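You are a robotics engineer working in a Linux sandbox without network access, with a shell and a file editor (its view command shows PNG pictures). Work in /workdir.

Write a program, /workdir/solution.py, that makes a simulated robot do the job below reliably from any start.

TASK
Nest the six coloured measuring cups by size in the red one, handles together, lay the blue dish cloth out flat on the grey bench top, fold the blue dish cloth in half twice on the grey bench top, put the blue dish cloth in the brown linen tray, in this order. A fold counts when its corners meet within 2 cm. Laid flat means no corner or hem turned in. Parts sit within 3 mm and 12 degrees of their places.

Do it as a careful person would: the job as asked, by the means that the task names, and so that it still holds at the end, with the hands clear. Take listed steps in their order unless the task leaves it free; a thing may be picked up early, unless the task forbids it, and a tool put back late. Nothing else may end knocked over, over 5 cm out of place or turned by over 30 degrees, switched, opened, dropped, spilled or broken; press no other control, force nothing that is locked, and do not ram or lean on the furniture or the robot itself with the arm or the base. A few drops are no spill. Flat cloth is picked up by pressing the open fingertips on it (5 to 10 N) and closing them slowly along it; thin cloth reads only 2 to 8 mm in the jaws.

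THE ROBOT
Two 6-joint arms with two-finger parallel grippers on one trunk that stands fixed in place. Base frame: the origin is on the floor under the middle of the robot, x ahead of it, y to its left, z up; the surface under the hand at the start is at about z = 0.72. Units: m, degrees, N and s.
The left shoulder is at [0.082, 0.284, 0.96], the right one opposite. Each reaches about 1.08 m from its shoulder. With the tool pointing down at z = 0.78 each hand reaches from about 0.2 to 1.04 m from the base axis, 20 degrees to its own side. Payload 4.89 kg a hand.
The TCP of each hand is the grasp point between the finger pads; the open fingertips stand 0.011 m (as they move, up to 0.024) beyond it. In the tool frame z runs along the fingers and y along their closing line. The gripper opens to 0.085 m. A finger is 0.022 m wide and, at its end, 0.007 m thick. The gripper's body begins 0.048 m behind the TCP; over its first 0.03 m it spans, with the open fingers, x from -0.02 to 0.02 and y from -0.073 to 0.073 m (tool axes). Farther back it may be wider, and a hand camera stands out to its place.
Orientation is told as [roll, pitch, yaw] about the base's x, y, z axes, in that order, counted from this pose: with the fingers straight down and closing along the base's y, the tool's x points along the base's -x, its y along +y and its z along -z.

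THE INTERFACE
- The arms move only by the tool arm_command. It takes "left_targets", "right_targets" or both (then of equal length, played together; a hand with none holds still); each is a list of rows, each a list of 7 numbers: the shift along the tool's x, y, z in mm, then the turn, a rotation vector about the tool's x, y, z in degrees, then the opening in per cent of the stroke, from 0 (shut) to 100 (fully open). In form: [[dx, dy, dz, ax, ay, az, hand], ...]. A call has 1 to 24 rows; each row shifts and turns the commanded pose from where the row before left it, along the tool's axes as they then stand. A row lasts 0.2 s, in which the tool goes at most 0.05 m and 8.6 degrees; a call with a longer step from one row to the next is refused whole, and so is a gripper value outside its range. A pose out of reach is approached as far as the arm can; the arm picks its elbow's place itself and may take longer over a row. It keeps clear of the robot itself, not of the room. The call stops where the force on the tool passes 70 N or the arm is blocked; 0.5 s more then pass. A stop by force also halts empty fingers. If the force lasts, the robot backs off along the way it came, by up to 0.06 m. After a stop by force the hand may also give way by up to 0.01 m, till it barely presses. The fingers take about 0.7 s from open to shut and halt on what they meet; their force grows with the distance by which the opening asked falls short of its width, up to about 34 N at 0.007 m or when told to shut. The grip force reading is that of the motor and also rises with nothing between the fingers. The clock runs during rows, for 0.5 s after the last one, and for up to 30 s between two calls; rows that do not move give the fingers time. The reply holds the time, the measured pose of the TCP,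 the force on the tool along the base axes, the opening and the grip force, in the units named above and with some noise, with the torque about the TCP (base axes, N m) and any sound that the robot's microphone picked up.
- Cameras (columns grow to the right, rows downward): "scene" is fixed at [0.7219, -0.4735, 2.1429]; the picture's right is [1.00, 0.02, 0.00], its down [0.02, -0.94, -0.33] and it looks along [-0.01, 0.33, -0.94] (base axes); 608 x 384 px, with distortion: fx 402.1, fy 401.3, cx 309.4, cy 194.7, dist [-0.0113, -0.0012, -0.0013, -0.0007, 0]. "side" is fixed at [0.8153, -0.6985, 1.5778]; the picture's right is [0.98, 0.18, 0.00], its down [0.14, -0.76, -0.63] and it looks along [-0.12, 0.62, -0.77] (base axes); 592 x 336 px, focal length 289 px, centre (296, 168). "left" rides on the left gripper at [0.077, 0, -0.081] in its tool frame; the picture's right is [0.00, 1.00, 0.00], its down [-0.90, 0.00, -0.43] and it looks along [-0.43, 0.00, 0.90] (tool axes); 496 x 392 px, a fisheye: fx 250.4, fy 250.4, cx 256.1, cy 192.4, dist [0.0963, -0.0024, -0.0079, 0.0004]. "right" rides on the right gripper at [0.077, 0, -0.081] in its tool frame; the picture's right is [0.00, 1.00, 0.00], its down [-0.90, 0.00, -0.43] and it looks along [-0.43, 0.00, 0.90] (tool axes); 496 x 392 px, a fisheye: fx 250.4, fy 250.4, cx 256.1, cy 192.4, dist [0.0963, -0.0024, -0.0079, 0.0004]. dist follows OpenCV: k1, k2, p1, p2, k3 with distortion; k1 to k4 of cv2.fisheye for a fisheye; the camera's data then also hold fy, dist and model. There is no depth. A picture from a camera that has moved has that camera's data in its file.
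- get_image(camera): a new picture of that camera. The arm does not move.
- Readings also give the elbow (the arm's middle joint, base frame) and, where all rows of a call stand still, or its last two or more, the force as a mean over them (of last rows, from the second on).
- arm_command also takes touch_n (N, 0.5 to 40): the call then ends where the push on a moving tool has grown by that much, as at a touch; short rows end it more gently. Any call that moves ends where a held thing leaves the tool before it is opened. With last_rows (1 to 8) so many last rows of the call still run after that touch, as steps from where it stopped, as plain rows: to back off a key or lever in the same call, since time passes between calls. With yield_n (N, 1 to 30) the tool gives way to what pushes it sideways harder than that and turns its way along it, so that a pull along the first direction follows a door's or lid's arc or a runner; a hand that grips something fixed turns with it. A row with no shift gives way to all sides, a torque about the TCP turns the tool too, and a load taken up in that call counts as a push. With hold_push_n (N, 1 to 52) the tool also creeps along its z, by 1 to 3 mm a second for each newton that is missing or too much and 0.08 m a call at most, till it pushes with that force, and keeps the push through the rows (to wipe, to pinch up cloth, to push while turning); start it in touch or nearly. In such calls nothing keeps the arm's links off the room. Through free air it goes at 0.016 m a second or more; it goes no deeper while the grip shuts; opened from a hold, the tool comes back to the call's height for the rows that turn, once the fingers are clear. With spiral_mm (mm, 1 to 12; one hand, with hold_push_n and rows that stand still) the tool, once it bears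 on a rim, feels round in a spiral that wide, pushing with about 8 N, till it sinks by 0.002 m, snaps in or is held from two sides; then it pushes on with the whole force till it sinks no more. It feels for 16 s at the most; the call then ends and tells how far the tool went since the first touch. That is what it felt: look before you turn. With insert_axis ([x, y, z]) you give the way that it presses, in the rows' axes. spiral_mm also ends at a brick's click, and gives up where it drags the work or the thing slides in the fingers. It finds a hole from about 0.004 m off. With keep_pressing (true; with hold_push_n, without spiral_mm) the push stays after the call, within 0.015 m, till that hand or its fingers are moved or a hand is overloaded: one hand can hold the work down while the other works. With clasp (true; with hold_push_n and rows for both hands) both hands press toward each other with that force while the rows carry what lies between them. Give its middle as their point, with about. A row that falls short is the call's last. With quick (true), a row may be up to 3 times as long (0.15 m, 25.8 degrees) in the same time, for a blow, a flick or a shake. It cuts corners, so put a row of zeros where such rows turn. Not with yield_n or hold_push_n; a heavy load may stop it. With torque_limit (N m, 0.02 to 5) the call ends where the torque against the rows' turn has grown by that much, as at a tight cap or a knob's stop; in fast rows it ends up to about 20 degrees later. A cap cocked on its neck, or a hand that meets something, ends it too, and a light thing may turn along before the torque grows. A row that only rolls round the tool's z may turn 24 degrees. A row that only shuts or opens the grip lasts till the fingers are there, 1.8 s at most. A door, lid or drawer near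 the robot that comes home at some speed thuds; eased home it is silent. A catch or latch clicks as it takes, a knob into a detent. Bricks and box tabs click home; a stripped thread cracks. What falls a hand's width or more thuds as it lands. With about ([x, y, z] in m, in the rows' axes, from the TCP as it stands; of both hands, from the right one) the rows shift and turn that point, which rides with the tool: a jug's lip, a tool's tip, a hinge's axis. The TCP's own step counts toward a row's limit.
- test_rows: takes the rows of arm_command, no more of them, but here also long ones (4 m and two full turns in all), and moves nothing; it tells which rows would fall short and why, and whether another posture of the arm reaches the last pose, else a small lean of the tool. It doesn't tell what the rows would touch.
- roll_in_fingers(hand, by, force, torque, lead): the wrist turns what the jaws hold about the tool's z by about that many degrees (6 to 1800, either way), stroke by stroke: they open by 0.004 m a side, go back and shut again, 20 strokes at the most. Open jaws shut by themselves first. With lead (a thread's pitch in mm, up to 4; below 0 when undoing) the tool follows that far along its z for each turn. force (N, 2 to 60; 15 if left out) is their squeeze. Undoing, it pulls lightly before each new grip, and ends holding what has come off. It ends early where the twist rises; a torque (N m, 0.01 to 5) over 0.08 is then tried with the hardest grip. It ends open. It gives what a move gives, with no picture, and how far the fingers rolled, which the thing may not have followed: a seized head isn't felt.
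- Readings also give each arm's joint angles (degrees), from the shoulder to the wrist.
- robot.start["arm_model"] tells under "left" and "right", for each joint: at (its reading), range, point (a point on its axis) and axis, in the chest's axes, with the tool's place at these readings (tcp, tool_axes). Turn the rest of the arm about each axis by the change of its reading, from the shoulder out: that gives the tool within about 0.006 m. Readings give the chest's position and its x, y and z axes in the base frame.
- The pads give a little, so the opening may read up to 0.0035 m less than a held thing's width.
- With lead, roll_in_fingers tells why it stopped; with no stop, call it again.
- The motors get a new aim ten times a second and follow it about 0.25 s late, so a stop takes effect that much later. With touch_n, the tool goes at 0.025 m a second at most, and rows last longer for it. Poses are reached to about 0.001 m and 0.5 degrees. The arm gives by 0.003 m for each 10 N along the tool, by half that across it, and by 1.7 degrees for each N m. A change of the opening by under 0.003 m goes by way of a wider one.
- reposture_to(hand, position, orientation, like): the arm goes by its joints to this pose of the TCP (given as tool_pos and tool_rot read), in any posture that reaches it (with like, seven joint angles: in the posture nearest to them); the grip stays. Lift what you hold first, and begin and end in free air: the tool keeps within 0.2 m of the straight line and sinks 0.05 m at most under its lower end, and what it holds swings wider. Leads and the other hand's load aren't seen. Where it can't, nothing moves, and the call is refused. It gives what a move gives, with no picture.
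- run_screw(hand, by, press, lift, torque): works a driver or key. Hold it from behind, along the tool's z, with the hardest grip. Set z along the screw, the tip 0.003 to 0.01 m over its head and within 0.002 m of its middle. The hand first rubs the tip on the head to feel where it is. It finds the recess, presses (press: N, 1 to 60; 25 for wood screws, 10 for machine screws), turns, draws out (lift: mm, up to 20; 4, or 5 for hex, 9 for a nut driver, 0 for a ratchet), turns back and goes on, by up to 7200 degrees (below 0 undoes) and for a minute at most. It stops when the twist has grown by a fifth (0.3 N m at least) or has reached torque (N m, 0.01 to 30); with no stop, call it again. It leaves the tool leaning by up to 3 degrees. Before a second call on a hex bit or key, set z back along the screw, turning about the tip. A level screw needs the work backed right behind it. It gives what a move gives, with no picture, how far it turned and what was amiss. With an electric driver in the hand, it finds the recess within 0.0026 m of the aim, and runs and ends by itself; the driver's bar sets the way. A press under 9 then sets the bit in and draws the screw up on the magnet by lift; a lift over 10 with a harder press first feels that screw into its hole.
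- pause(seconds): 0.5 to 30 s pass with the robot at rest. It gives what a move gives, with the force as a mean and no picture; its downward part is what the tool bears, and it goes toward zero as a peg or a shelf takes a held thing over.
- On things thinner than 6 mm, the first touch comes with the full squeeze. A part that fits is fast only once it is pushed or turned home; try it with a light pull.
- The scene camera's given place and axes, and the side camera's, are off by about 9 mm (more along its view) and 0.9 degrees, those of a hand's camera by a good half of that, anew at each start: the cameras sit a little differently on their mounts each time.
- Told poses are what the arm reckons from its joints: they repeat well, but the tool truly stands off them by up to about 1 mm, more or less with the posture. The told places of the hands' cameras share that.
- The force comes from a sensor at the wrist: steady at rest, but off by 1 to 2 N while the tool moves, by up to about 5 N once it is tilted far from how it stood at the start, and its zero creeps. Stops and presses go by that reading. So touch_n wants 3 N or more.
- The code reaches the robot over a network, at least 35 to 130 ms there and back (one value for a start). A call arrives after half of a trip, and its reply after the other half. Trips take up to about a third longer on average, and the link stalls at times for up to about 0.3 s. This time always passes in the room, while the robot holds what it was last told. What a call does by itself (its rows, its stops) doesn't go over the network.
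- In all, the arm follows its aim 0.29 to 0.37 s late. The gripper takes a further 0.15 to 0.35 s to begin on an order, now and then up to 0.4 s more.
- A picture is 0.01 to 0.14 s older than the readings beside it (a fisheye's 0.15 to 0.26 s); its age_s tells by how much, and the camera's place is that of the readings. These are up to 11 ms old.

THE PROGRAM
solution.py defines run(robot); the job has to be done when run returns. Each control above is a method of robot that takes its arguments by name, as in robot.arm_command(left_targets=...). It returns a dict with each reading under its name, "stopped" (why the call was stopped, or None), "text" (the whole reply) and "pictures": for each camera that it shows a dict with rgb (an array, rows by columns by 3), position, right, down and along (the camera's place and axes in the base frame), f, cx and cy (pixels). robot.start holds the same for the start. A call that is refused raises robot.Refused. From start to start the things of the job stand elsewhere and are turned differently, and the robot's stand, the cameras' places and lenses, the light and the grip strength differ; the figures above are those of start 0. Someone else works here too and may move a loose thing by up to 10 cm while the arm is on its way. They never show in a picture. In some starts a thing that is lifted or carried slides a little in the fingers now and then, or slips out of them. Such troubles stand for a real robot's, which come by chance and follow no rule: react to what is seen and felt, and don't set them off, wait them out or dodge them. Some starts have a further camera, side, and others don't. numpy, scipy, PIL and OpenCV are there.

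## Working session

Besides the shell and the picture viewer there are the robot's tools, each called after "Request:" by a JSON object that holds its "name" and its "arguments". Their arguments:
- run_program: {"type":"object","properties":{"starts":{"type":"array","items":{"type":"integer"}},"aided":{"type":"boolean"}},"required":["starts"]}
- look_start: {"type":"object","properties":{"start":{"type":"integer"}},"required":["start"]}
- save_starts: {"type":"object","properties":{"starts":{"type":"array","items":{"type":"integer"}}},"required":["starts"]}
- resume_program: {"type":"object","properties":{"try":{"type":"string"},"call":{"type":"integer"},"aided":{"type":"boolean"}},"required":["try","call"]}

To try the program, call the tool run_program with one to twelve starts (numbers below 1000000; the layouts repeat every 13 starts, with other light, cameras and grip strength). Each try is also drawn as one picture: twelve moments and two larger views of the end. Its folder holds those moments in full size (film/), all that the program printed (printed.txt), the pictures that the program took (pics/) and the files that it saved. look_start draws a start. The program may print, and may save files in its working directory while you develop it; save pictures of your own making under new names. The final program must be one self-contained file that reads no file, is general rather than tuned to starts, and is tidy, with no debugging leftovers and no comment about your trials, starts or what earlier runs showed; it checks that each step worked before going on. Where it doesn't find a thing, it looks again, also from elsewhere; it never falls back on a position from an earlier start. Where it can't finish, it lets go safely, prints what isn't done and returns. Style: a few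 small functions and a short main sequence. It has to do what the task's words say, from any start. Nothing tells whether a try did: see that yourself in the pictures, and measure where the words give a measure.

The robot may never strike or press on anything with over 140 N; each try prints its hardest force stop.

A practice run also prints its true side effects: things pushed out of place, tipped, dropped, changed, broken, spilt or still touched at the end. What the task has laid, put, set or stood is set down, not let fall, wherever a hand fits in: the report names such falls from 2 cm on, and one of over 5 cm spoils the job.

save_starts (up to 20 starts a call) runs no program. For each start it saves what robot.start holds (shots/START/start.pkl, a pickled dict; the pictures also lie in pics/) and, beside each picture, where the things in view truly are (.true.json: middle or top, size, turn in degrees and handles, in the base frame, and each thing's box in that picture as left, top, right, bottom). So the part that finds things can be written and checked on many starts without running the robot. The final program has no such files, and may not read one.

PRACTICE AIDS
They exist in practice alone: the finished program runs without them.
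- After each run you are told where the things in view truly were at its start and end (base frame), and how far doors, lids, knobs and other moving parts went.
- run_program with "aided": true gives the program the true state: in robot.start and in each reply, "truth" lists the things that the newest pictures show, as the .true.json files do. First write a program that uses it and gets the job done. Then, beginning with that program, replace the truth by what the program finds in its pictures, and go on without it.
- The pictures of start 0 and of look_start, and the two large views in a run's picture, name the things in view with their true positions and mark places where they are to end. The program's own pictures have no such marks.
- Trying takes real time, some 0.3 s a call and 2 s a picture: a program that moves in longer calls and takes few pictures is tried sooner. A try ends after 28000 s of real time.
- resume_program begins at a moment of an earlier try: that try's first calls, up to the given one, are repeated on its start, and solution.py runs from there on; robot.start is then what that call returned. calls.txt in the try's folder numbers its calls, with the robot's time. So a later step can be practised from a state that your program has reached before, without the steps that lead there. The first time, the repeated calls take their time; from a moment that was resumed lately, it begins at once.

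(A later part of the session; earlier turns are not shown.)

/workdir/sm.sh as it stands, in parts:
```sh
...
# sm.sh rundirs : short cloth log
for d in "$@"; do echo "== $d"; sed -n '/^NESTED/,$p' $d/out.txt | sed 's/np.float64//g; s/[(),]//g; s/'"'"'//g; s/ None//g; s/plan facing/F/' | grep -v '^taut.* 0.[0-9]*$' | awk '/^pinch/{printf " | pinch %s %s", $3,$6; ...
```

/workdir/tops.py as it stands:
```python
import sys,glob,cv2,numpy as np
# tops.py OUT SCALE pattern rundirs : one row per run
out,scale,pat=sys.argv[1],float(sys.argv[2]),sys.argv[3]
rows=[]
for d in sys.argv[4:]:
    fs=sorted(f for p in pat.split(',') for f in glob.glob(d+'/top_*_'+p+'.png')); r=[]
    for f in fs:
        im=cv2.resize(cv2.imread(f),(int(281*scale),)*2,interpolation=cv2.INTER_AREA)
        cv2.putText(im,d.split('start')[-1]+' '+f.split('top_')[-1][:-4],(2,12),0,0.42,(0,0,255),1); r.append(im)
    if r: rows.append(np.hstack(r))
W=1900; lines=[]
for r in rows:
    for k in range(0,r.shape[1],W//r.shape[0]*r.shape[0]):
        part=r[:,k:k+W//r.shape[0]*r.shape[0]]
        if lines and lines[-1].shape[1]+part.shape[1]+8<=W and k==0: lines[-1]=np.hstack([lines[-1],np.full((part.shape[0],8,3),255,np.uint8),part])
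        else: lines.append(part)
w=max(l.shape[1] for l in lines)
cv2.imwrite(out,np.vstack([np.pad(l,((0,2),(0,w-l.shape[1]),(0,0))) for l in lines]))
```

Request:
{"name": "run_program", "arguments": {"starts": [169,170,171,172,173,174,175,176,177,178,179,180], "aided": true}}

```text
start 169: the program ran to its end; ended at 733 s after 291 calls; force stops 0; side effects: none; picture: runs/036_start169/film.png
truly, at the start (base frame, m): orange nesting cup middle [0.797, 0.457, 0.748], turned 177.0 degrees; yellow nesting cup middle [0.599, 0.431, 0.758], turned -48.0 degrees; green nesting cup middle [0.904, 0.325, 0.76], turned 19.0 degrees; blue nesting cup middle [0.723, 0.336, 0.76], turned -90.0 degrees; purple nesting cup middle [0.671, 0.255, 0.76], turned 90.0 degrees; blue dish cloth middle [0.705, -0.099, 0.743], its own corners [[0.649, -0.088, 0.721], [0.642, -0.199, 0.721], [0.696, -0.16, 0.721], [0.766, 0.028, 0.721]], 22% lying open; grey bench top top [0.889, -0.04, 0.72], turned -90.0 degrees; linen tray top [0.818, -0.374, 0.725], turned -75.0 degrees; brown linen tray middle [0.818, -0.374, 0.735], turned -75.0 degrees; drying board middle [0.744, 0.295, 0.726], turned -90.0 degrees; red nesting cup middle [0.775, 0.245, 0.76], turned 90.0 degrees; door lever middle [0.439, 0.772, 1.021], turned to -0.0 degrees (shut 0.0, open 40.0)
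truly, at the end (base frame, m): orange nesting cup middle [0.774, 0.246, 0.764], turned 91.0 degrees; yellow nesting cup middle [0.774, 0.248, 0.768], turned 92.0 degrees; green nesting cup middle [0.774, 0.25, 0.772], turned 90.0 degrees; blue nesting cup middle [0.774, 0.251, 0.776], turned 90.0 degrees; purple nesting cup middle [0.774, 0.253, 0.78], turned 90.0 degrees; blue dish cloth middle [0.723, -0.023, 0.722], its own corners [[0.883, 0.15, 0.721], [0.56, 0.141, 0.721], [0.559, -0.196, 0.721], [0.872, -0.166, 0.721]], 98% lying open; grey bench top top [0.889, -0.04, 0.72], turned -90.0 degrees; linen tray top [0.818, -0.374, 0.725], turned -75.0 degrees; red nesting cup middle [0.775, 0.245, 0.76], turned 90.0 degrees; drying board middle [0.744, 0.295, 0.726], turned -90.0 degrees; brown linen tray middle [0.818, -0.374, 0.735], turned -75.0 degrees
truly, parts that move: door lever turns from 0 (shut) to 40 (open) degrees: -0 at the start, -0 to -0 on the way, -0 at the end
time

start 170: the program ran to its end; ended at 700 s after 306 calls; force stops 0; side effects: none; picture: runs/036_start170/film.png
truly, at the start (base frame, m): orange nesting cup middle [0.764, 0.463, 0.75], turned 46.0 degrees; yellow nesting cup middle [0.519, 0.34, 0.76], turned -90.0 degrees; green nesting cup middle [0.827, 0.186, 0.76], turned -31.0 degrees; blue nesting cup middle [0.623, 0.336, 0.76], turned -90.0 degrees; purple nesting cup middle [0.571, 0.255, 0.76], turned 90.0 degrees; blue dish cloth middle [0.612, -0.096, 0.741], its own corners [[0.55, -0.092, 0.721], [0.564, -0.186, 0.721], [0.636, -0.17, 0.721], [0.697, 0.012, 0.721]], 22% lying open; grey bench top top [0.789, -0.04, 0.72], turned -90.0 degrees; linen tray top [0.718, -0.419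, 0.725], turned -90.0 degrees; brown linen tray middle [0.718, -0.419, 0.735], turned -90.0 degrees; drying board middle [0.644, 0.295, 0.726], turned -90.0 degrees; red nesting cup middle [0.675, 0.245, 0.76], turned 90.0 degrees
truly, at the end (base frame, m): orange nesting cup middle [0.677, 0.249, 0.764], turned 89.0 degrees; yellow nesting cup middle [0.675, 0.251, 0.768], turned 90.0 degrees; green nesting cup middle [0.676, 0.254, 0.772], turned 90.0 degrees; blue nesting cup middle [0.673, 0.256, 0.776], turned 92.0 degrees; purple nesting cup middle [0.675, 0.259, 0.78], turned 89.0 degrees; blue dish cloth middle [0.728, -0.413, 0.732], its own corners [[0.626, -0.359, 0.727], [0.649, -0.345, 0.729], [0.65, -0.344, 0.73], [0.659, -0.315, 0.731]], 28% lying open; grey bench top top [0.789, -0.04, 0.72], turned -90.0 degrees; linen tray top [0.718, -0.419, 0.725], turned -90.0 degrees; brown linen tray middle [0.718, -0.419, 0.735], turned -90.0 degrees; drying board middle [0.644, 0.295, 0.726], turned -90.0 degrees; red nesting cup middle [0.675, 0.246, 0.76], turned 90.0 degrees

start 171: the program ran to its end; ended at 525 s after 240 calls; force stops 0; side effects: none; picture: runs/036_start171/film.png
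truly, at the start (base frame, m): orange nesting cup middle [0.727, 0.442, 0.76], turned -90.0 degrees; yellow nesting cup middle [0.491, 0.374, 0.76], turned -71.0 degrees; green nesting cup middle [0.808, 0.251, 0.748], turned 16.0 degrees; blue nesting cup middle [0.623, 0.436, 0.76], turned -90.0 degrees; purple nesting cup middle [0.522, 0.221, 0.748], turned -130.0 degrees; blue dish cloth middle [0.646, -0.014, 0.74], its own corners [[0.592, -0.044, 0.721], [0.643, -0.118, 0.721], [0.68, -0.081, 0.721], [0.668, 0.14, 0.721]], 23% lying open; grey bench top top [0.789, 0.06, 0.72], turned -90.0 degrees; linen tray top [0.749, -0.273, 0.725], turned -67.0 degrees; drying board middle [0.644, 0.395, 0.726], turned -90.0 degrees; red nesting cup middle [0.675, 0.345, 0.76], turned 90.0 degrees; brown linen tray middle [0.749, -0.273, 0.735], turned -67.0 degrees
truly, at the end (base frame, m): orange nesting cup middle [0.675, 0.346, 0.764], turned 90.0 degrees; yellow nesting cup middle [0.675, 0.348, 0.768], turned 90.0 degrees; green nesting cup middle [0.675, 0.349, 0.772], turned 89.0 degrees; blue nesting cup middle [0.675, 0.352, 0.776], turned 90.0 degrees; purple nesting cup middle [0.676, 0.356, 0.78], turned 90.0 degrees; blue dish cloth middle [0.741, -0.245, 0.734], its own corners [[0.709, -0.122, 0.721], [0.679, -0.213, 0.739], [0.656, -0.225, 0.737], [0.7, -0.125, 0.727]], 30% lying open; grey bench top top [0.789, 0.06, 0.72], turned -90.0 degrees; linen tray top [0.749, -0.273, 0.725], turned -67.0 degrees; brown linen tray middle [0.749, -0.273, 0.735], turned -67.0 degrees; red nesting cup middle [0.675, 0.345, 0.76], turned 90.0 degrees; drying board middle [0.644, 0.395, 0.726], turned -90.0 degrees

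start 172: the program ran to its end; ended at 723 s after 319 calls; force stops 0; side effects: none; picture: runs/036_start172/film.png
truly, at the start (base frame, m): orange nesting cup middle [0.777, 0.392, 0.76], turned -90.0 degrees; yellow nesting cup middle [0.557, 0.446, 0.76], turned 18.0 degrees; green nesting cup middle [0.87, 0.181, 0.748], turned -15.0 degrees; blue nesting cup middle [0.673, 0.386, 0.76], turned -90.0 degrees; purple nesting cup middle [0.605, 0.278, 0.76], turned 2.0 degrees; blue dish cloth middle [0.627, -0.032, 0.74], its own corners [[0.583, -0.053, 0.721], [0.633, -0.136, 0.721], [0.658, -0.094, 0.722], [0.652, 0.131, 0.723]], 24% lying open; grey bench top top [0.839, 0.01, 0.72], turned -90.0 degrees; linen tray top [0.717, -0.298, 0.725], turned -85.0 degrees; drying board middle [0.694, 0.345, 0.726], turned -90.0 degrees; red nesting cup middle [0.725, 0.295, 0.76], turned 90.0 degrees; brown linen tray middle [0.717, -0.298, 0.735], turned -85.0 degrees
truly, at the end (base frame, m): orange nesting cup middle [0.725, 0.296, 0.764], turned 90.0 degrees; yellow nesting cup middle [0.726, 0.299, 0.768], turned 90.0 degrees; green nesting cup middle [0.726, 0.301, 0.772], turned 90.0 degrees; blue nesting cup middle [0.726, 0.302, 0.776], turned 90.0 degrees; purple nesting cup middle [0.726, 0.305, 0.78], turned 90.0 degrees; blue dish cloth middle [0.758, 0.019, 0.722], its own corners [[0.594, -0.15, 0.721], [0.597, 0.185, 0.724], [0.919, 0.182, 0.732], [0.911, -0.121, 0.721]], 96% lying open; grey bench top top [0.839, 0.01, 0.72], turned -90.0 degrees; linen tray top [0.717, -0.298, 0.725], turned -85.0 degrees; red nesting cup middle [0.725, 0.295, 0.76], turned 90.0 degrees; drying board middle [0.694, 0.345, 0.726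], turned -90.0 degrees; brown linen tray middle [0.717, -0.298, 0.735], turned -85.0 degrees
time

start 173: the program ran to its end; ended at 730 s after 297 calls; force stops 0; side effects: none; picture: runs/036_start173/film.png
truly, at the start (base frame, m): orange nesting cup middle [0.889, 0.425, 0.76], turned 139.0 degrees; yellow nesting cup middle [0.608, 0.478, 0.747], turned 95.0 degrees; green nesting cup middle [0.946, 0.225, 0.748], turned -94.0 degrees; blue nesting cup middle [0.722, 0.42, 0.76], turned 100.0 degrees; purple nesting cup middle [0.671, 0.255, 0.76], turned 90.0 degrees; blue dish cloth middle [0.816, -0.108, 0.741], its own corners [[0.771, -0.133, 0.721], [0.848, -0.199, 0.721], [0.855, -0.168, 0.724], [0.787, 0.044, 0.721]], 23% lying open; grey bench top top [0.889, -0.04, 0.72], turned -90.0 degrees; linen tray top [0.884, -0.346, 0.725], turned -101.0 degrees; drying board middle [0.744, 0.295, 0.726], turned -90.0 degrees; door lever middle [0.439, 0.772, 1.021], turned to -0.0 degrees (shut 0.0, open 40.0); red nesting cup middle [0.775, 0.245, 0.76], turned 90.0 degrees
truly, at the end (base frame, m): orange nesting cup middle [0.775, 0.246, 0.764], turned 90.0 degrees; yellow nesting cup middle [0.774, 0.249, 0.768], turned 90.0 degrees; green nesting cup middle [0.775, 0.251, 0.772], turned 90.0 degrees; blue nesting cup middle [0.774, 0.253, 0.776], turned 90.0 degrees; purple nesting cup middle [0.775, 0.256, 0.78], turned 89.0 degrees; blue dish cloth middle [0.829, -0.005, 0.724], its own corners [[0.963, -0.105, 0.743], [0.956, 0.113, 0.731], [0.69, 0.175, 0.736], [0.668, -0.109, 0.733]], 82% lying open; grey bench top top [0.889, -0.04, 0.72], turned -90.0 degrees; linen tray top [0.884, -0.346, 0.725], turned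 -101.0 degrees; red nesting cup middle [0.775, 0.245, 0.76], turned 90.0 degrees; brown linen tray middle [0.884, -0.346, 0.735], turned -101.0 degrees; drying board middle [0.744, 0.295, 0.726], turned -90.0 degrees
truly, parts that move: door lever turns from 0 (shut) to 40 (open) degrees: -0 at the start, -0 to -0 on the way, -0 at the end
time

start 174: the program ran to its end; ended at 723 s after 285 calls; force stops 0; side effects: none; picture: runs/036_start174/film.png
truly, at the start (base frame, m): orange nesting cup middle [0.862, 0.414, 0.76], turned 3.0 degrees; yellow nesting cup middle [0.605, 0.402, 0.76], turned -27.0 degrees; green nesting cup middle [0.915, 0.224, 0.76], turned -33.0 degrees; blue nesting cup middle [0.723, 0.336, 0.76], turned -90.0 degrees; purple nesting cup middle [0.615, 0.231, 0.76], turned 102.0 degrees; blue dish cloth middle [0.709, -0.074, 0.743], its own corners [[0.656, -0.065, 0.721], [0.662, -0.158, 0.721], [0.694, -0.155, 0.721], [0.805, 0.047, 0.721]], 23% lying open; grey bench top top [0.889, -0.04, 0.72], turned -90.0 degrees; linen tray top [0.832, -0.434, 0.725], turned -128.0 degrees; drying board middle [0.744, 0.295, 0.726], turned -90.0 degrees; brown linen tray middle [0.832, -0.434, 0.735], turned -128.0 degrees; red nesting cup middle [0.775, 0.245, 0.76], turned 90.0 degrees
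truly, at the end (base frame, m): orange nesting cup middle [0.775, 0.247, 0.764], turned 90.0 degrees; yellow nesting cup middle [0.775, 0.249, 0.768], turned 90.0 degrees; green nesting cup middle [0.776, 0.249, 0.772], turned 90.0 degrees; blue nesting cup middle [0.775, 0.252, 0.776], turned 90.0 degrees; purple nesting cup middle [0.776, 0.255, 0.78], turned 90.0 degrees; blue dish cloth middle [0.725, -0.056, 0.722], its own corners [[0.885, -0.219, 0.733], [0.572, -0.214, 0.731], [0.557, 0.116, 0.721], [0.891, 0.108, 0.721]], 100% lying open; grey bench top top [0.889, -0.04, 0.72], turned -90.0 degrees; linen tray top [0.832, -0.434, 0.725], turned -128.0 degrees; red nesting cup middle [0.775, 0.245, 0.76], turned 90.0 degrees; drying board middle [0.744, 0.295, 0.726], turned -90.0 degrees; brown linen tray middle [0.832, -0.434, 0.735], turned -128.0 degrees
time

start 175: the program ran to its end; ended at 745 s after 337 calls; force stops 0; side effects: none; picture: runs/036_start175/film.png
truly, at the start (base frame, m): orange nesting cup middle [0.682, 0.491, 0.76], turned 75.0 degrees; yellow nesting cup middle [0.459, 0.408, 0.76], turned -128.0 degrees; green nesting cup middle [0.78, 0.254, 0.76], turned 40.0 degrees; blue nesting cup middle [0.573, 0.386, 0.76], turned -90.0 degrees; purple nesting cup middle [0.506, 0.228, 0.76], turned -131.0 degrees; blue dish cloth middle [0.64, -0.016, 0.744], its own corners [[0.579, -0.019, 0.721], [0.61, -0.12, 0.721], [0.645, -0.099, 0.721], [0.682, 0.144, 0.725]], 22% lying open; grey bench top top [0.739, 0.01, 0.72], turned -90.0 degrees; linen tray top [0.591, -0.346, 0.725], turned -65.0 degrees; red nesting cup middle [0.625, 0.295, 0.76], turned 90.0 degrees; drying board middle [0.594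, 0.345, 0.726], turned -90.0 degrees; brown linen tray middle [0.591, -0.346, 0.735], turned -65.0 degrees
truly, at the end (base frame, m): orange nesting cup middle [0.626, 0.296, 0.764], turned 90.0 degrees; yellow nesting cup middle [0.626, 0.297, 0.768], turned 90.0 degrees; green nesting cup middle [0.626, 0.299, 0.772], turned 90.0 degrees; blue nesting cup middle [0.626, 0.3, 0.776], turned 89.0 degrees; purple nesting cup middle [0.626, 0.303, 0.78], turned 90.0 degrees; blue dish cloth middle [0.578, -0.35, 0.732], its own corners [[0.479, -0.353, 0.743], [0.478, -0.316, 0.732], [0.468, -0.329, 0.75], [0.473, -0.339, 0.748]], 26% lying open; grey bench top top [0.739, 0.01, 0.72], turned -90.0 degrees; linen tray top [0.591, -0.346, 0.725], turned -65.0 degrees; brown linen tray middle [0.591, -0.346, 0.735], turned -65.0 degrees; drying board middle [0.594, 0.345, 0.726], turned -90.0 degrees; red nesting cup middle [0.625, 0.295, 0.76], turned 90.0 degrees

start 176: the program ran to its end; ended at 503 s after 237 calls; force stops 0; side effects: none; picture: runs/036_start176/film.png
truly, at the start (base frame, m): orange nesting cup middle [0.677, 0.392, 0.76], turned -90.0 degrees; yellow nesting cup middle [0.452, 0.46, 0.76], turned 100.0 degrees; green nesting cup middle [0.812, 0.194, 0.738], turned -33.0 degrees; blue nesting cup middle [0.573, 0.386, 0.76], turned -90.0 degrees; purple nesting cup middle [0.515, 0.234, 0.748], turned 96.0 degrees; blue dish cloth middle [0.659, -0.074, 0.746], its own corners [[0.61, -0.081, 0.721], [0.637, -0.179, 0.721], [0.691, -0.15, 0.721], [0.715, 0.044, 0.721]], 20% lying open; grey bench top top [0.739, 0.01, 0.72], turned -90.0 degrees; linen tray top [0.712, -0.358, 0.725], turned -105.0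 degrees; red nesting cup middle [0.625, 0.295, 0.76], turned 90.0 degrees; drying board middle [0.594, 0.345, 0.726], turned -90.0 degrees
truly, at the end (base frame, m): orange nesting cup middle [0.626, 0.296, 0.764], turned 90.0 degrees; yellow nesting cup middle [0.625, 0.298, 0.768], turned 90.0 degrees; green nesting cup middle [0.626, 0.299, 0.772], turned 90.0 degrees; blue nesting cup middle [0.626, 0.3, 0.776], turned 90.0 degrees; purple nesting cup middle [0.626, 0.303, 0.78], turned 90.0 degrees; blue dish cloth middle [0.713, -0.345, 0.729], its own corners [[0.81, -0.295, 0.73], [0.808, -0.275, 0.737], [0.8, -0.273, 0.735], [0.803, -0.289, 0.726]], 28% lying open; grey bench top top [0.739, 0.01, 0.72], turned -90.0 degrees; linen tray top [0.712, -0.358, 0.725], turned -105.0 degrees; brown linen tray middle [0.712, -0.358, 0.735], turned -105.0 degrees; drying board middle [0.594, 0.345, 0.726], turned -90.0 degrees; red nesting cup middle [0.625, 0.295, 0.76], turned 90.0 degrees
truly, parts that move: door lever turns from 0 (shut) to 40 (open) degrees: -0 at the start, -0 to -0 on the way, -0 at the end

start 177: the program ran to its end; ended at 551 s after 258 calls; force stops 0; side effects: none; picture: runs/036_start177/film.png
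truly, at the start (base frame, m): orange nesting cup middle [0.727, 0.342, 0.76], turned -90.0 degrees; yellow nesting cup middle [0.509, 0.376, 0.76], turned -108.0 degrees; green nesting cup middle [0.874, 0.315, 0.748], turned -17.0 degrees; blue nesting cup middle [0.623, 0.336, 0.76], turned -90.0 degrees; purple nesting cup middle [0.552, 0.186, 0.76], turned 148.0 degrees; blue dish cloth middle [0.712, -0.09, 0.744], its own corners [[0.659, -0.12, 0.721], [0.708, -0.211, 0.721], [0.734, -0.145, 0.721], [0.715, 0.06, 0.721]], 23% lying open; grey bench top top [0.789, -0.04, 0.72], turned -90.0 degrees; linen tray top [0.728, -0.39, 0.725], turned -75.0 degrees; drying board middle [0.644, 0.295, 0.726], turned -90.0 degrees; red nesting cup middle [0.675, 0.245, 0.76], turned 90.0 degrees; brown linen tray middle [0.728, -0.39, 0.735], turned -75.0 degrees
truly, at the end (base frame, m): orange nesting cup middle [0.675, 0.246, 0.764], turned 90.0 degrees; yellow nesting cup middle [0.675, 0.249, 0.768], turned 90.0 degrees; green nesting cup middle [0.676, 0.249, 0.772], turned 89.0 degrees; blue nesting cup middle [0.675, 0.252, 0.776], turned 89.0 degrees; purple nesting cup middle [0.675, 0.255, 0.78], turned 89.0 degrees; blue dish cloth middle [0.661, -0.142, 0.725], its own corners [[0.72, -0.049, 0.726], [0.707, -0.051, 0.721], [0.712, -0.039, 0.723], [0.713, -0.042, 0.726]], 25% lying open; grey bench top top [0.789, -0.04, 0.72], turned -90.0 degrees; linen tray top [0.728, -0.39, 0.725], turned -75.0 degrees; drying board middle [0.644, 0.295, 0.726], turned -90.0 degrees; red nesting cup middle [0.675, 0.245, 0.76], turned 90.0 degrees; brown linen tray middle [0.728, -0.39, 0.735], turned -75.0 degrees; door lever middle [0.339, 0.772, 1.021],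 turned to -0.0 degrees (shut 0.0, open 40.0)
truly, parts that move: door lever turns from 0 (shut) to 40 (open) degrees: -0 at the start, -0 to -0 on the way, -0 at the end

start 178: the program ran to its end; ended at 620 s after 291 calls; force stops 0; side effects: none; picture: runs/036_start178/film.png
truly, at the start (base frame, m): orange nesting cup middle [0.761, 0.472, 0.75], turned 44.0 degrees; yellow nesting cup middle [0.505, 0.433, 0.76], turned 84.0 degrees; green nesting cup middle [0.873, 0.241, 0.748], turned 22.0 degrees; blue nesting cup middle [0.623, 0.336, 0.76], turned -90.0 degrees; purple nesting cup middle [0.53, 0.255, 0.76], turned 104.0 degrees; blue dish cloth middle [0.726, -0.073, 0.745], its own corners [[0.673, -0.088, 0.721], [0.732, -0.165, 0.721], [0.756, -0.129, 0.721], [0.743, 0.065, 0.721]], 21% lying open; grey bench top top [0.789, -0.04, 0.72], turned -90.0 degrees; linen tray top [0.648, -0.357, 0.725], turned -79.0 degrees; drying board middle [0.644, 0.295, 0.726], turned -90.0 degrees; red nesting cup middle [0.675, 0.245, 0.76], turned 90.0 degrees; brown linen tray middle [0.648, -0.357, 0.735], turned -79.0 degrees
truly, at the end (base frame, m): orange nesting cup middle [0.674, 0.248, 0.764], turned 90.0 degrees; yellow nesting cup middle [0.675, 0.25, 0.768], turned 89.0 degrees; green nesting cup middle [0.675, 0.252, 0.772], turned 89.0 degrees; blue nesting cup middle [0.675, 0.254, 0.776], turned 89.0 degrees; purple nesting cup middle [0.675, 0.257, 0.78], turned 89.0 degrees; blue dish cloth middle [0.645, -0.356, 0.73], its own corners [[0.705, -0.258, 0.73], [0.678, -0.257, 0.73], [0.715, -0.268, 0.729], [0.706, -0.26, 0.728]], 27% lying open; grey bench top top [0.789, -0.04, 0.72], turned -90.0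 degrees; linen tray top [0.648, -0.357, 0.725], turned -79.0 degrees; brown linen tray middle [0.648, -0.357, 0.735], turned -79.0 degrees; drying board middle [0.644, 0.296, 0.726], turned -91.0 degrees; red nesting cup middle [0.674, 0.246, 0.76], turned 89.0 degrees

start 179: the program ran to its end; ended at 676 s after 309 calls; force stops 0; side effects: none; picture: runs/036_start179/film.png
truly, at the start (base frame, m): orange nesting cup middle [0.85, 0.412, 0.76], turned 28.0 degrees; yellow nesting cup middle [0.583, 0.335, 0.76], turned 100.0 degrees; green nesting cup middle [0.971, 0.198, 0.745], turned 11.0 degrees; blue nesting cup middle [0.723, 0.336, 0.76], turned -90.0 degrees; purple nesting cup middle [0.683, 0.182, 0.76], turned -98.0 degrees; blue dish cloth middle [0.744, -0.044, 0.744], its own corners [[0.686, -0.055, 0.721], [0.726, -0.14, 0.721], [0.78, -0.11, 0.721], [0.755, 0.093, 0.731]], 20% lying open; grey bench top top [0.889, -0.04, 0.72], turned -90.0 degrees; linen tray top [0.796, -0.427, 0.725], turned -70.0 degrees; red nesting cup middle [0.775, 0.245, 0.76], turned 90.0 degrees; drying board middle [0.744, 0.295, 0.726], turned -90.0 degrees
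truly, at the end (base frame, m): orange nesting cup middle [0.775, 0.246, 0.764], turned 90.0 degrees; yellow nesting cup middle [0.775, 0.249, 0.768], turned 90.0 degrees; green nesting cup middle [0.775, 0.252, 0.772], turned 90.0 degrees; blue nesting cup middle [0.775, 0.253, 0.776], turned 90.0 degrees; purple nesting cup middle [0.774, 0.257, 0.78], turned 92.0 degrees; blue dish cloth middle [0.783, -0.398, 0.733], its own corners [[0.696, -0.39, 0.742], [0.76, -0.274, 0.721], [0.733, -0.274, 0.721], [0.697, -0.381, 0.737]], 32% lying open; grey bench top top [0.889, -0.04, 0.72], turned -90.0 degrees; linen tray top [0.796, -0.427, 0.725], turned -70.0 degrees; brown linen tray middle [0.796, -0.427, 0.735], turned -70.0 degrees; drying board middle [0.744, 0.295, 0.726], turned -90.0 degrees; door lever middle [0.439, 0.772, 1.021], turned to -0.0 degrees (shut 0.0, open 40.0); red nesting cup middle [0.775, 0.245, 0.76], turned 90.0 degrees
truly, parts that move: door lever turns from 0 (shut) to 40 (open) degrees: -0 at the start, -0 to -0 on the way, -0 at the end

start 180: the program ran to its end; ended at 754 s after 298 calls; force stops 0; side effects: none; picture: runs/036_start180/film.png
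truly, at the start (base frame, m): orange nesting cup middle [0.85, 0.443, 0.756], turned -9.0 degrees; yellow nesting cup middle [0.588, 0.375, 0.76], turned 86.0 degrees; green nesting cup middle [0.863, 0.166, 0.76], turned -91.0 degrees; blue nesting cup middle [0.716, 0.415, 0.76], turned 83.0 degrees; purple nesting cup middle [0.624, 0.184, 0.76], turned -179.0 degrees; blue dish cloth middle [0.716, -0.066, 0.742], its own corners [[0.662, -0.059, 0.721], [0.678, -0.152, 0.721], [0.703, -0.136, 0.722], [0.819, 0.02, 0.721]], 22% lying open; grey bench top top [0.889, -0.04, 0.72], turned -90.0 degrees; linen tray top [0.87, -0.423, 0.725], turned -121.0 degrees; red nesting cup middle [0.775, 0.245, 0.76], turned 90.0 degrees; drying board middle [0.744, 0.295, 0.726], turned -90.0 degrees; brown linen tray middle [0.87, -0.423, 0.735], turned -121.0 degrees
truly, at the end (base frame, m): orange nesting cup middle [0.775, 0.246, 0.764], turned 90.0 degrees; yellow nesting cup middle [0.775, 0.247, 0.768], turned 90.0 degrees; green nesting cup middle [0.776, 0.249, 0.772], turned 89.0 degrees; blue nesting cup middle [0.776, 0.252, 0.776], turned 90.0 degrees; purple nesting cup middle [0.776, 0.255, 0.78], turned 90.0 degrees; blue dish cloth middle [0.82, -0.045, 0.724], its own corners [[0.899, -0.105, 0.74], [0.924, 0.109, 0.723], [0.662, 0.115, 0.721], [0.674, -0.153, 0.74]], 75% lying open; grey bench top top [0.889, -0.04, 0.72], turned -90.0 degrees; linen tray top [0.87, -0.423, 0.725], turned -121.0 degrees; red nesting cup middle [0.775, 0.245, 0.76], turned 90.0 degrees; drying board middle [0.744, 0.295, 0.726], turned -90.0 degrees; brown linen tray middle [0.87, -0.423, 0.735], turned -121.0 degrees
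truly, parts that move: door lever turns from 0 (shut) to 40 (open) degrees: -0 at the start, -0 to -0 on the way, -0 at the end
time
```

```bash
cd /workdir; cat > ph.sh <<'EOF'
#!/bin/bash
# ph.sh rundirs : fold phases only
for d in "$@"; do echo "== ${d##*start}"; sed -n '/^VARIANT/,$p' $d/out.txt | sed 's/np.float64//g; s/[(),{}]//g; s/'"'"'//g; s/ None//g' | grep -E '^(VARIANT|FLAT|PH|AIM2|STAGED|INTRAY|!!|pinch)' | grep -v -E "${SKIP:-hang|laid1|staged}" | awk '/^pinch/{p=p" pinch "$3*1000"/"$6*1000; next} /^VARIANT/{p=""} /^FLAT/{sub(/ err.*/,"")} {gsub(/  +/," "); print substr($0,1,150) (($1=="PH")?p:""); p=""}'; done
EOF
chmod +x ph.sh; ./ph.sh runs/036_start*
```

```text
== 169
== 170
VARIANT gap1: 0.066 gap2: 0.07 lead: 2 bite: 0.028 tilt: 14
FLAT [334 325 331 335] 0.729
PH #40 fold1 6 7 1 | 73 45 0 | 85 [40.3 40.0] 0.751 384.0 pinch 7.6/2.8
AIM2 off -15.1 yaw -7.5 white 0.0
PH #44 laid2 -34 -46 1 | 26 76 13 | 30 22 1 | -20 -53 1 | 137 [3.6 10.9] 0.756 416.3 pinch 11.5/11.5
PH #45 fold2 -34 -46 1 | 25 77 13 | 29 22 1 | -20 -52 1 | 137 [40.3 40.0] 0.747 424.6
VARIANT gap1: 0.066 gap2: 0.083 lead: 1 bite: 0.035 tilt: 5
FLAT [333 333 330 329] 0.728
PH #62 fold1 1 3 5 | -6 1 1 | 6 [40.3 40.3] 0.747 610.2 pinch 2.5/3.6
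AIM2 off 1.2 yaw -0.1 white -1.0
PH #66 laid2 -10 -8 1 | 23 21 2 | -3 -5 5 | -8 -7 4 | 44 [4.8 3.6] 0.76 646.6 pinch 4.8/3.9
PH #67 fold2 -10 -8 1 | 23 21 2 | -3 -5 5 | -8 -7 4 | 44 [39.5 40.3] 0.749 655.0
STAGED [-0.004 0.003 0.001] -0.7957
PH #70 taken -10 -9 1 | 24 19 3 | -4 -4 4 | -9 -5 4 | 45 [39.5 3.1] 0.801 681.6 pinch 7.3/0
PH #71 towed -13 -26 11 | 20 18 7 | -3 4 9 | -4 3 11 | 55 [39.5 3.1] 0.763 688.9
PH #72 tray -13 -26 11 | 20 18 7 | -3 4 9 | -4 3 10 | 55 [43.7 44.0] 0.759 697.6
INTRAY [-0.0119 0.0033 -0.004] 5.9705
== 171
VARIANT gap1: 0.066 gap2: 0.083 lead: 1 bite: 0.035 tilt: 5
FLAT [329 332 331 326] 0.731
PH #42 fold1 -3 -5 1 | 7 -11 0 | 13 [40.0 40.3] 0.738 431.1 pinch 3.2/2.9
AIM2 off 3.4 yaw 0.0 white -1.0
PH #46 laid2 -11 -10 1 | 1 -3 2 | 14 15 1 | -6 -3 6 | 35 [3.8 6.1] 0.763 470.0 pinch 3.8/8.3
PH #47 fold2 -10 -10 1 | 1 -2 2 | 15 15 1 | -6 -3 6 | 35 [40.0 40.0] 0.744 478.7
STAGED [0.0016 0.0058 0.001] 3.5396
PH #50 taken -10 -15 1 | 2 -8 2 | 16 18 1 | -7 5 9 | 42 [40.0 2.6] 0.793 505.7 pinch 6.1/0
PH #51 towed -41 -37 1 | -31 -37 6 | 49 38 18 | 23 35 19 | 118 [40.0 2.6] 0.758 513.0
PH #52 tray -40 -36 1 | -31 -37 7 | 49 38 17 | 23 36 19 | 117 [44.2 44.5] 0.758 522.1
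INTRAY [-0.0362 -0.0083 -0.004] -34.3354
== 172
== 173
VARIANT gap1: 0.066 gap2: 0.07 lead: 2 bite: 0.04 tilt: 7
FLAT [330 334 328 336] 0.73
PH #35 fold1 -1 2 2 | -1 2 2 | 3 [40.2 40.2] 0.728 282.2 pinch 2/2
AIM2 off 2.4 yaw 0.0 white -1.0
PH #39 laid2 -18 -20 1 | 6 7 12 | 25 38 1 | -13 -24 2 | 73 [3.1 3.5] 0.761 318.7 pinch 8.6/3.5
PH #40 fold2 -18 -20 1 | 6 7 12 | 25 38 1 | -13 -24 2 | 73 [40.2 40.6] 0.745 327.4
STAGED [0.0 0.0081 0.001] -0.8037
PH #43 taken -13 -13 1 | 7 4 14 | 32 32 1 | -25 -23 1 | 80 [40.2 3.1] 0.805 362.3 pinch 3.1/0
PH #44 towed 0 -8 6 | 2 -2 16 | 25 32 6 | -27 -22 6 | 75 [40.2 3.1] 0.759 369.6
PH #45 tray -1 -8 6 | 2 -2 17 | 25 32 6 | -26 -22 6 | 74 [44.1 44.5] 0.764 378.6
INTRAY [-0.0114 0.0092 -0.004] -9.5254
== 174
== 175
VARIANT gap1: 0.066 gap2: 0.07 lead: 1 bite: 0.035 tilt: 5
FLAT [335 325 329 333] 0.732
PH #66 fold1 -20 13 0 | -26 7 2 | 27 [40.5 39.6] 0.747 652.8 pinch 2.8/2.8
AIM2 off -0.8 yaw -0.6 white 1.0
PH #70 laid2 -5 11 1 | 7 -11 1 | 0 -9 4 | 0 9 6 | 26 [3.9 3.2] 0.763 688.9 pinch 8.5/8.5
PH #71 fold2 -5 12 1 | 6 -12 1 | 0 -10 4 | 0 9 7 | 26 [40.0 40.5] 0.75 697.5
STAGED [0.0 0.002 0.001] -0.4491
PH #74 taken -6 12 0 | 7 -10 -3 | 1 -8 2 | -2 6 6 | 25 [40.0 2.8] 0.816 725.7 pinch 2.8/0
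PH #75 towed -10 -15 12 | 4 -7 30 | 3 3 28 | 3 19 23 | 38 [40.0 2.8] 0.774 732.9
PH #76 tray -11 -15 12 | 4 -7 30 | 3 4 28 | 4 19 23 | 39 [43.9 43.7] 0.762 742.0
INTRAY [-0.001 -0.0099 -0.004] 14.4967
== 176
VARIANT gap1: 0.066 gap2: 0.083 lead: 2 bite: 0.028 tilt: 5
FLAT [336 328 331 335] 0.736
PH #47 fold1 7 12 1 | -13 15 0 | 19 [39.9 40.5] 0.752 405.4 pinch 3.3/3.6
AIM2 off 3.0 yaw 2.3 white 0.0
PH #51 laid2 -11 0 1 | 6 5 2 | 5 -4 1 | 2 0 4 | 18 [4.8 6.9] 0.763 443.1 pinch 6/8.7
PH #52 fold2 -12 0 1 | 6 4 1 | 5 -4 1 | 2 0 4 | 18 [39.6 39.6] 0.748 451.8
STAGED [-0.0053 0.0024 0.001] -1.1367
PH #55 taken -12 0 1 | 6 4 2 | 4 -4 1 | 2 0 4 | 18 [39.6 2.1] 0.784 483.5 pinch 6.9/0
PH #56 towed -6 1 6 | 8 8 15 | 8 -1 17 | -10 -8 10 | 25 [39.6 2.1] 0.753 491.0
PH #57 tray -6 1 6 | 8 8 15 | 8 -1 17 | -10 -8 10 | 25 [43.5 44.1] 0.753 500.1
INTRAY [-0.0093 0.0007 -0.004] 3.4166
== 177
VARIANT gap1: 0.052 gap2: 0.083 lead: 2 bite: 0.04 tilt: 7
FLAT [332 323 323 334] 0.73
PH #50 fold1 -7 11 2 | -1 3 2 | 13 [40.5 40.5] 0.731 470.8 pinch 2.4/2.4
AIM2 off 0.6 yaw 1.0 white 1.0
PH #54 laid2 -6 9 1 | 4 -1 3 | 2 -2 5 | -1 -6 6 | 17 [4.1 4.1] 0.764 502.7 pinch 5.1/4.8
PH #55 fold2 -5 9 1 | 4 -1 3 | 3 -1 6 | -1 -6 6 | 16 [40.1 40.1] 0.749 510.9
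STAGED [0.0005 0.0014 0.001] 0.5953
!!SHORT right 539.1 [0.6705 -0.1791 0.7969] [0.6695 -0.1786 0.7918] stopped in row 4 right hand: the held thing left the tool; the commanded pose is n
PH #59 tray -4 7 1 | 6 -1 3 | 3 -1 6 | -5 -6 6 | 14 [43.9 44.5] 0.747 547.8
INTRAY [-0.2547 -0.0008 -0.004] -1.3139
== 178
VARIANT gap1: 0.052 gap2: 0.07 lead: 2 bite: 0.028 tilt: 14
FLAT [334 334 330 331] 0.728
PH #61 fold1 -4 -3 0 | 16 41 0 | 44 [40.0 40.0] 0.752 529.4 pinch 2/2.4
AIM2 off -7.9 yaw -1.7 white -1.0
PH #65 laid2 -10 -8 1 | -2 -4 1 | 9 23 1 | 3 -10 2 | 36 [4.0 4.0] 0.759 562.3 pinch 6.4/4
PH #66 fold2 -10 -7 1 | -2 -4 1 | 10 22 1 | 3 -10 2 | 35 [40.0 40.0] 0.756 570.9
STAGED [-0.0016 0.0054 0.001] 1.3104
PH #69 taken -9 -6 2 | -1 -4 2 | 12 22 1 | -2 -12 3 | 37 [40.0 6.0] 0.791 599.7 pinch 6.8/0
PH #70 towed 0 -5 8 | 2 -5 10 | 9 22 10 | -11 -11 9 | 38 [40.0 6.4] 0.766 607.3
PH #71 tray 0 -5 8 | 2 -4 10 | 8 22 10 | -10 -12 9 | 39 [44.0 44.4] 0.757 616.7
INTRAY [0.0029 0.0046 -0.004] 8.2123
== 179
VARIANT gap1: 0.052 gap2: 0.083 lead: 1 bite: 0.035 tilt: 5
FLAT [333 333 330 336] 0.731
PH #65 fold1 4 9 1 | 0 4 2 | 9 [40.3 39.9] 0.736 583.3 pinch 2.3/2
AIM2 off 3.3 yaw 0.4 white 1.0
PH #69 laid2 -20 -10 3 | 5 -3 1 | 8 8 3 | 7 4 5 | 33 [4.0 3.6] 0.766 621.9 pinch 4/3.6
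PH #70 fold2 -20 -10 4 | 5 -2 1 | 8 9 3 | 7 5 5 | 34 [39.9 40.3] 0.762 630.5
STAGED [-0.0001 0.0018 0.001] 0.571
PH #73 taken -22 -16 3 | 3 -9 1 | 8 11 4 | 10 15 4 | 44 [39.9 2.6] 0.797 657.1 pinch 2.6/0
PH #74 towed -55 -40 1 | -30 -49 1 | 40 40 18 | 45 50 26 | 137 [39.9 2.6] 0.758 664.4
PH #75 tray -55 -40 1 | -30 -49 1 | 40 40 17 | 44 48 22 | 134 [43.9 43.6] 0.757 673.4
INTRAY [-0.0217 -0.014 -0.004] -23.4679
== 180
VARIANT gap1: 0.052 gap2: 0.07 lead: 2 bite: 0.028 tilt: 5
FLAT [329 331 338 325] 0.731
PH #38 fold1 3 0 2 | -9 3 6 | 11 [40.3 40.3] 0.738 325.6 pinch 2.3/2.3
AIM2 off 1.9 yaw -1.0 white 0.0
PH #42 laid2 -8 0 1 | 9 17 1 | -2 -11 1 | 0 -5 7 | 30 [3.9 3.9] 0.757 358.1 pinch 9.1/9.9
PH #43 fold2 -8 0 1 | 9 16 1 | -3 -11 1 | 0 -5 7 | 30 [40.0 40.0] 0.745 366.9
STAGED [-0.0078 0.0116 0.001] -1.5271
PH #46 taken -8 1 1 | 10 16 1 | -3 -12 1 | 0 -5 7 | 30 [40.0 3.9] 0.798 404.9 pinch 7.3/0
PH #47 towed -1 3 6 | 8 18 7 | -2 -12 6 | -5 -10 10 | 31 [40.0 3.9] 0.761 412.6
PH #48 tray -1 3 6 | 7 18 7 | -2 -12 6 | -5 -9 10 | 31 [43.9 43.9] 0.749 421.7
INTRAY [0.0063 -0.0069 -0.004] 2.6282
!!SHORT left 597.9 [0.7664 0.0344 0.7955] [0.7659 0.0344 0.778] stopped in row 4 right hand: the held thing left the tool; the commanded pose is now t
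!!SHORT right 597.9 [0.8092 -0.0822 0.7976] [0.8084 -0.0824 0.7806] stopped in row 4 right hand: the held thing left the tool; the commanded pose is n
```

```bash
cd /workdir && python tops.py view/a.png 0.85 'fold1,fold2' runs/036_start17[0135678] runs/036_start179 runs/036_start180; SKIP='staged|taken|towed|tray|laid2' ./ph.sh runs/036_start17[0135678] runs/036_start179 runs/036_start180 | grep -E '^==|^PH' | cut -c1-110
```

```text
== 170
PH #38 hang1 16 30 -7 | 16 37 8 | 41 [7.6 2.8] 0.926 371.8 pinch 7.6/2.8
PH #39 laid1 7 7 1 | 72 47 0 | 85 [2.5 2.8] 0.758 375.8
PH #40 fold1 6 7 1 | 73 45 0 | 85 [40.3 40.0] 0.751 384.0
PH #43 hang2 -7 -40 43 | -6 57 2 | 14 32 -5 | 0 -48 33 | 110 [11.2 11.2] 0.922 412.3 pinch 11.5/11.5
PH #45 fold2 -34 -46 1 | 25 77 13 | 29 22 1 | -20 -52 1 | 137 [40.3 40.0] 0.747 424.6
PH #60 hang1 97 4 -9 | 3 5 18 | 97 [2.5 3.6] 0.935 597.8 pinch 2.5/3.6
PH #61 laid1 1 2 6 | -6 2 1 | 6 [2.5 3.6] 0.764 601.8
PH #62 fold1 1 3 5 | -6 1 1 | 6 [40.3 40.3] 0.747 610.2
PH #65 hang2 -7 -11 52 | 3 21 18 | 1 -4 47 | 2 -7 54 | 48 [4.8 3.6] 0.935 642.6 pinch 4.8/3.9
PH #67 fold2 -10 -8 1 | 23 21 2 | -3 -5 5 | -8 -7 4 | 44 [39.5 40.3] 0.749 655.0
== 171
PH #40 hang1 8 -9 12 | 13 -19 -6 | 23 [2.9 2.9] 0.921 418.5 pinch 3.2/2.9
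PH #41 laid1 -3 -5 1 | 6 -9 2 | 11 [3.2 2.6] 0.752 422.5
PH #42 fold1 -3 -5 1 | 7 -11 0 | 13 [40.0 40.3] 0.738 431.1
PH #45 hang2 -1 -9 58 | -2 -4 45 | 0 14 34 | 4 -3 58 | 33 [3.8 6.1] 0.934 465.9 pinch 3.8/8.3
PH #47 fold2 -10 -10 1 | 1 -2 2 | 15 15 1 | -6 -3 6 | 35 [40.0 40.0] 0.744 478.7
== 173
PH #33 hang1 10 4 0 | 23 8 -4 | 24 [2.0 2.3] 0.934 269.7 pinch 2/2
PH #34 laid1 -1 2 2 | -1 2 2 | 3 [2.0 2.3] 0.763 273.5
PH #35 fold1 -1 2 2 | -1 2 2 | 3 [40.2 40.2] 0.728 282.2
PH #38 hang2 -8 -20 42 | -7 22 10 | 7 24 4 | 6 -25 36 | 60 [7.4 3.5] 0.933 314.9 pinch 8.6/3.5
PH #40 fold2 -18 -20 1 | 6 7 12 | 25 38 1 | -13 -24 2 | 73 [40.2 40.6] 0.745 327.4
== 175
PH #64 hang1 12 18 20 | 15 23 33 | 42 [2.8 2.8] 0.921 639.9 pinch 2.8/2.8
PH #65 laid1 -20 13 0 | -25 8 2 | 26 [2.3 2.8] 0.759 644.2
PH #66 fold1 -20 13 0 | -26 7 2 | 27 [40.5 39.6] 0.747 652.8
PH #69 hang2 -15 15 59 | -16 -11 44 | 12 -12 50 | 18 8 49 | 39 [3.9 3.2] 0.935 684.5 pinch 8.5/8.5
PH #71 fold2 -5 12 1 | 6 -12 1 | 0 -10 4 | 0 9 7 | 26 [40.0 40.5] 0.75 697.5
== 176
PH #45 hang1 20 11 -12 | 54 10 11 | 56 [2.7 3.6] 0.923 392.7 pinch 3.3/3.6
PH #46 laid1 7 13 1 | -13 15 0 | 19 [2.7 3.6] 0.758 397.1
PH #47 fold1 7 12 1 | -13 15 0 | 19 [39.9 40.5] 0.752 405.4
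PH #50 hang2 -7 -2 65 | 0 2 45 | -2 -4 47 | 9 3 51 | 22 [4.8 6.9] 0.936 438.7 pinch 6/8.7
PH #52 fold2 -12 0 1 | 6 4 1 | 5 -4 1 | 2 0 4 | 18 [39.6 39.6] 0.748 451.8
== 177
PH #48 hang1 13 12 8 | 10 6 -1 | 19 [2.4 2.4] 0.917 458.7 pinch 2.4/2.4
PH #49 laid1 -7 12 2 | 0 3 2 | 14 [2.4 2.4] 0.75 462.6
PH #50 fold1 -7 11 2 | -1 3 2 | 13 [40.5 40.5] 0.731 470.8
PH #53 hang2 -8 11 60 | -5 -3 47 | 0 -1 51 | 12 -8 56 | 28 [4.1 4.4] 0.937 498.8 pinch 5.1/4.8
PH #55 fold2 -5 9 1 | 4 -1 3 | 3 -1 6 | -1 -6 6 | 16 [40.1 40.1] 0.749 510.9
== 178
PH #59 hang1 9 -2 3 | 7 43 -17 | 46 [2.0 2.4] 0.919 516.9 pinch 2/2.4
PH #60 laid1 -3 -3 0 | 17 42 0 | 45 [2.0 2.4] 0.749 521.0
PH #61 fold1 -4 -3 0 | 16 41 0 | 44 [40.0 40.0] 0.752 529.4
PH #64 hang2 -2 -6 60 | 2 -4 44 | -5 21 37 | 6 -10 44 | 36 [4.0 4.0] 0.93 558.3 pinch 6.4/4
PH #66 fold2 -10 -7 1 | -2 -4 1 | 10 22 1 | 3 -10 2 | 35 [40.0 40.0] 0.756 570.9
== 179
PH #63 hang1 9 12 -1 | 9 5 -1 | 15 [2.3 2.0] 0.917 571.4 pinch 2.3/2
PH #64 laid1 4 9 1 | 0 4 2 | 9 [2.3 2.0] 0.755 575.1
PH #65 fold1 4 9 1 | 0 4 2 | 9 [40.3 39.9] 0.736 583.3
PH #68 hang2 -1 -8 76 | -4 -5 52 | 2 9 48 | 3 3 50 | 33 [4.0 3.6] 0.936 618.1 pinch 4/3.6
PH #70 fold2 -20 -10 4 | 5 -2 1 | 8 9 3 | 7 5 5 | 34 [39.9 40.3] 0.762 630.5
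== 180
PH #36 hang1 0 -2 -10 | 39 -20 4 | 44 [2.3 2.3] 0.916 313.1 pinch 2.3/2.3
PH #37 laid1 3 1 2 | -10 3 6 | 12 [2.3 2.3] 0.749 317.0
PH #38 fold1 3 0 2 | -9 3 6 | 11 [40.3 40.3] 0.738 325.6
PH #41 hang2 -2 -2 48 | -6 17 31 | -5 -9 45 | 15 -6 45 | 34 [3.9 3.9] 0.929 354.2 pinch 9.1/9.9
PH #43 fold2 -8 0 1 | 9 16 1 | -3 -11 1 | 0 -5 7 | 30 [40.0 40.0] 0.745 366.9
```

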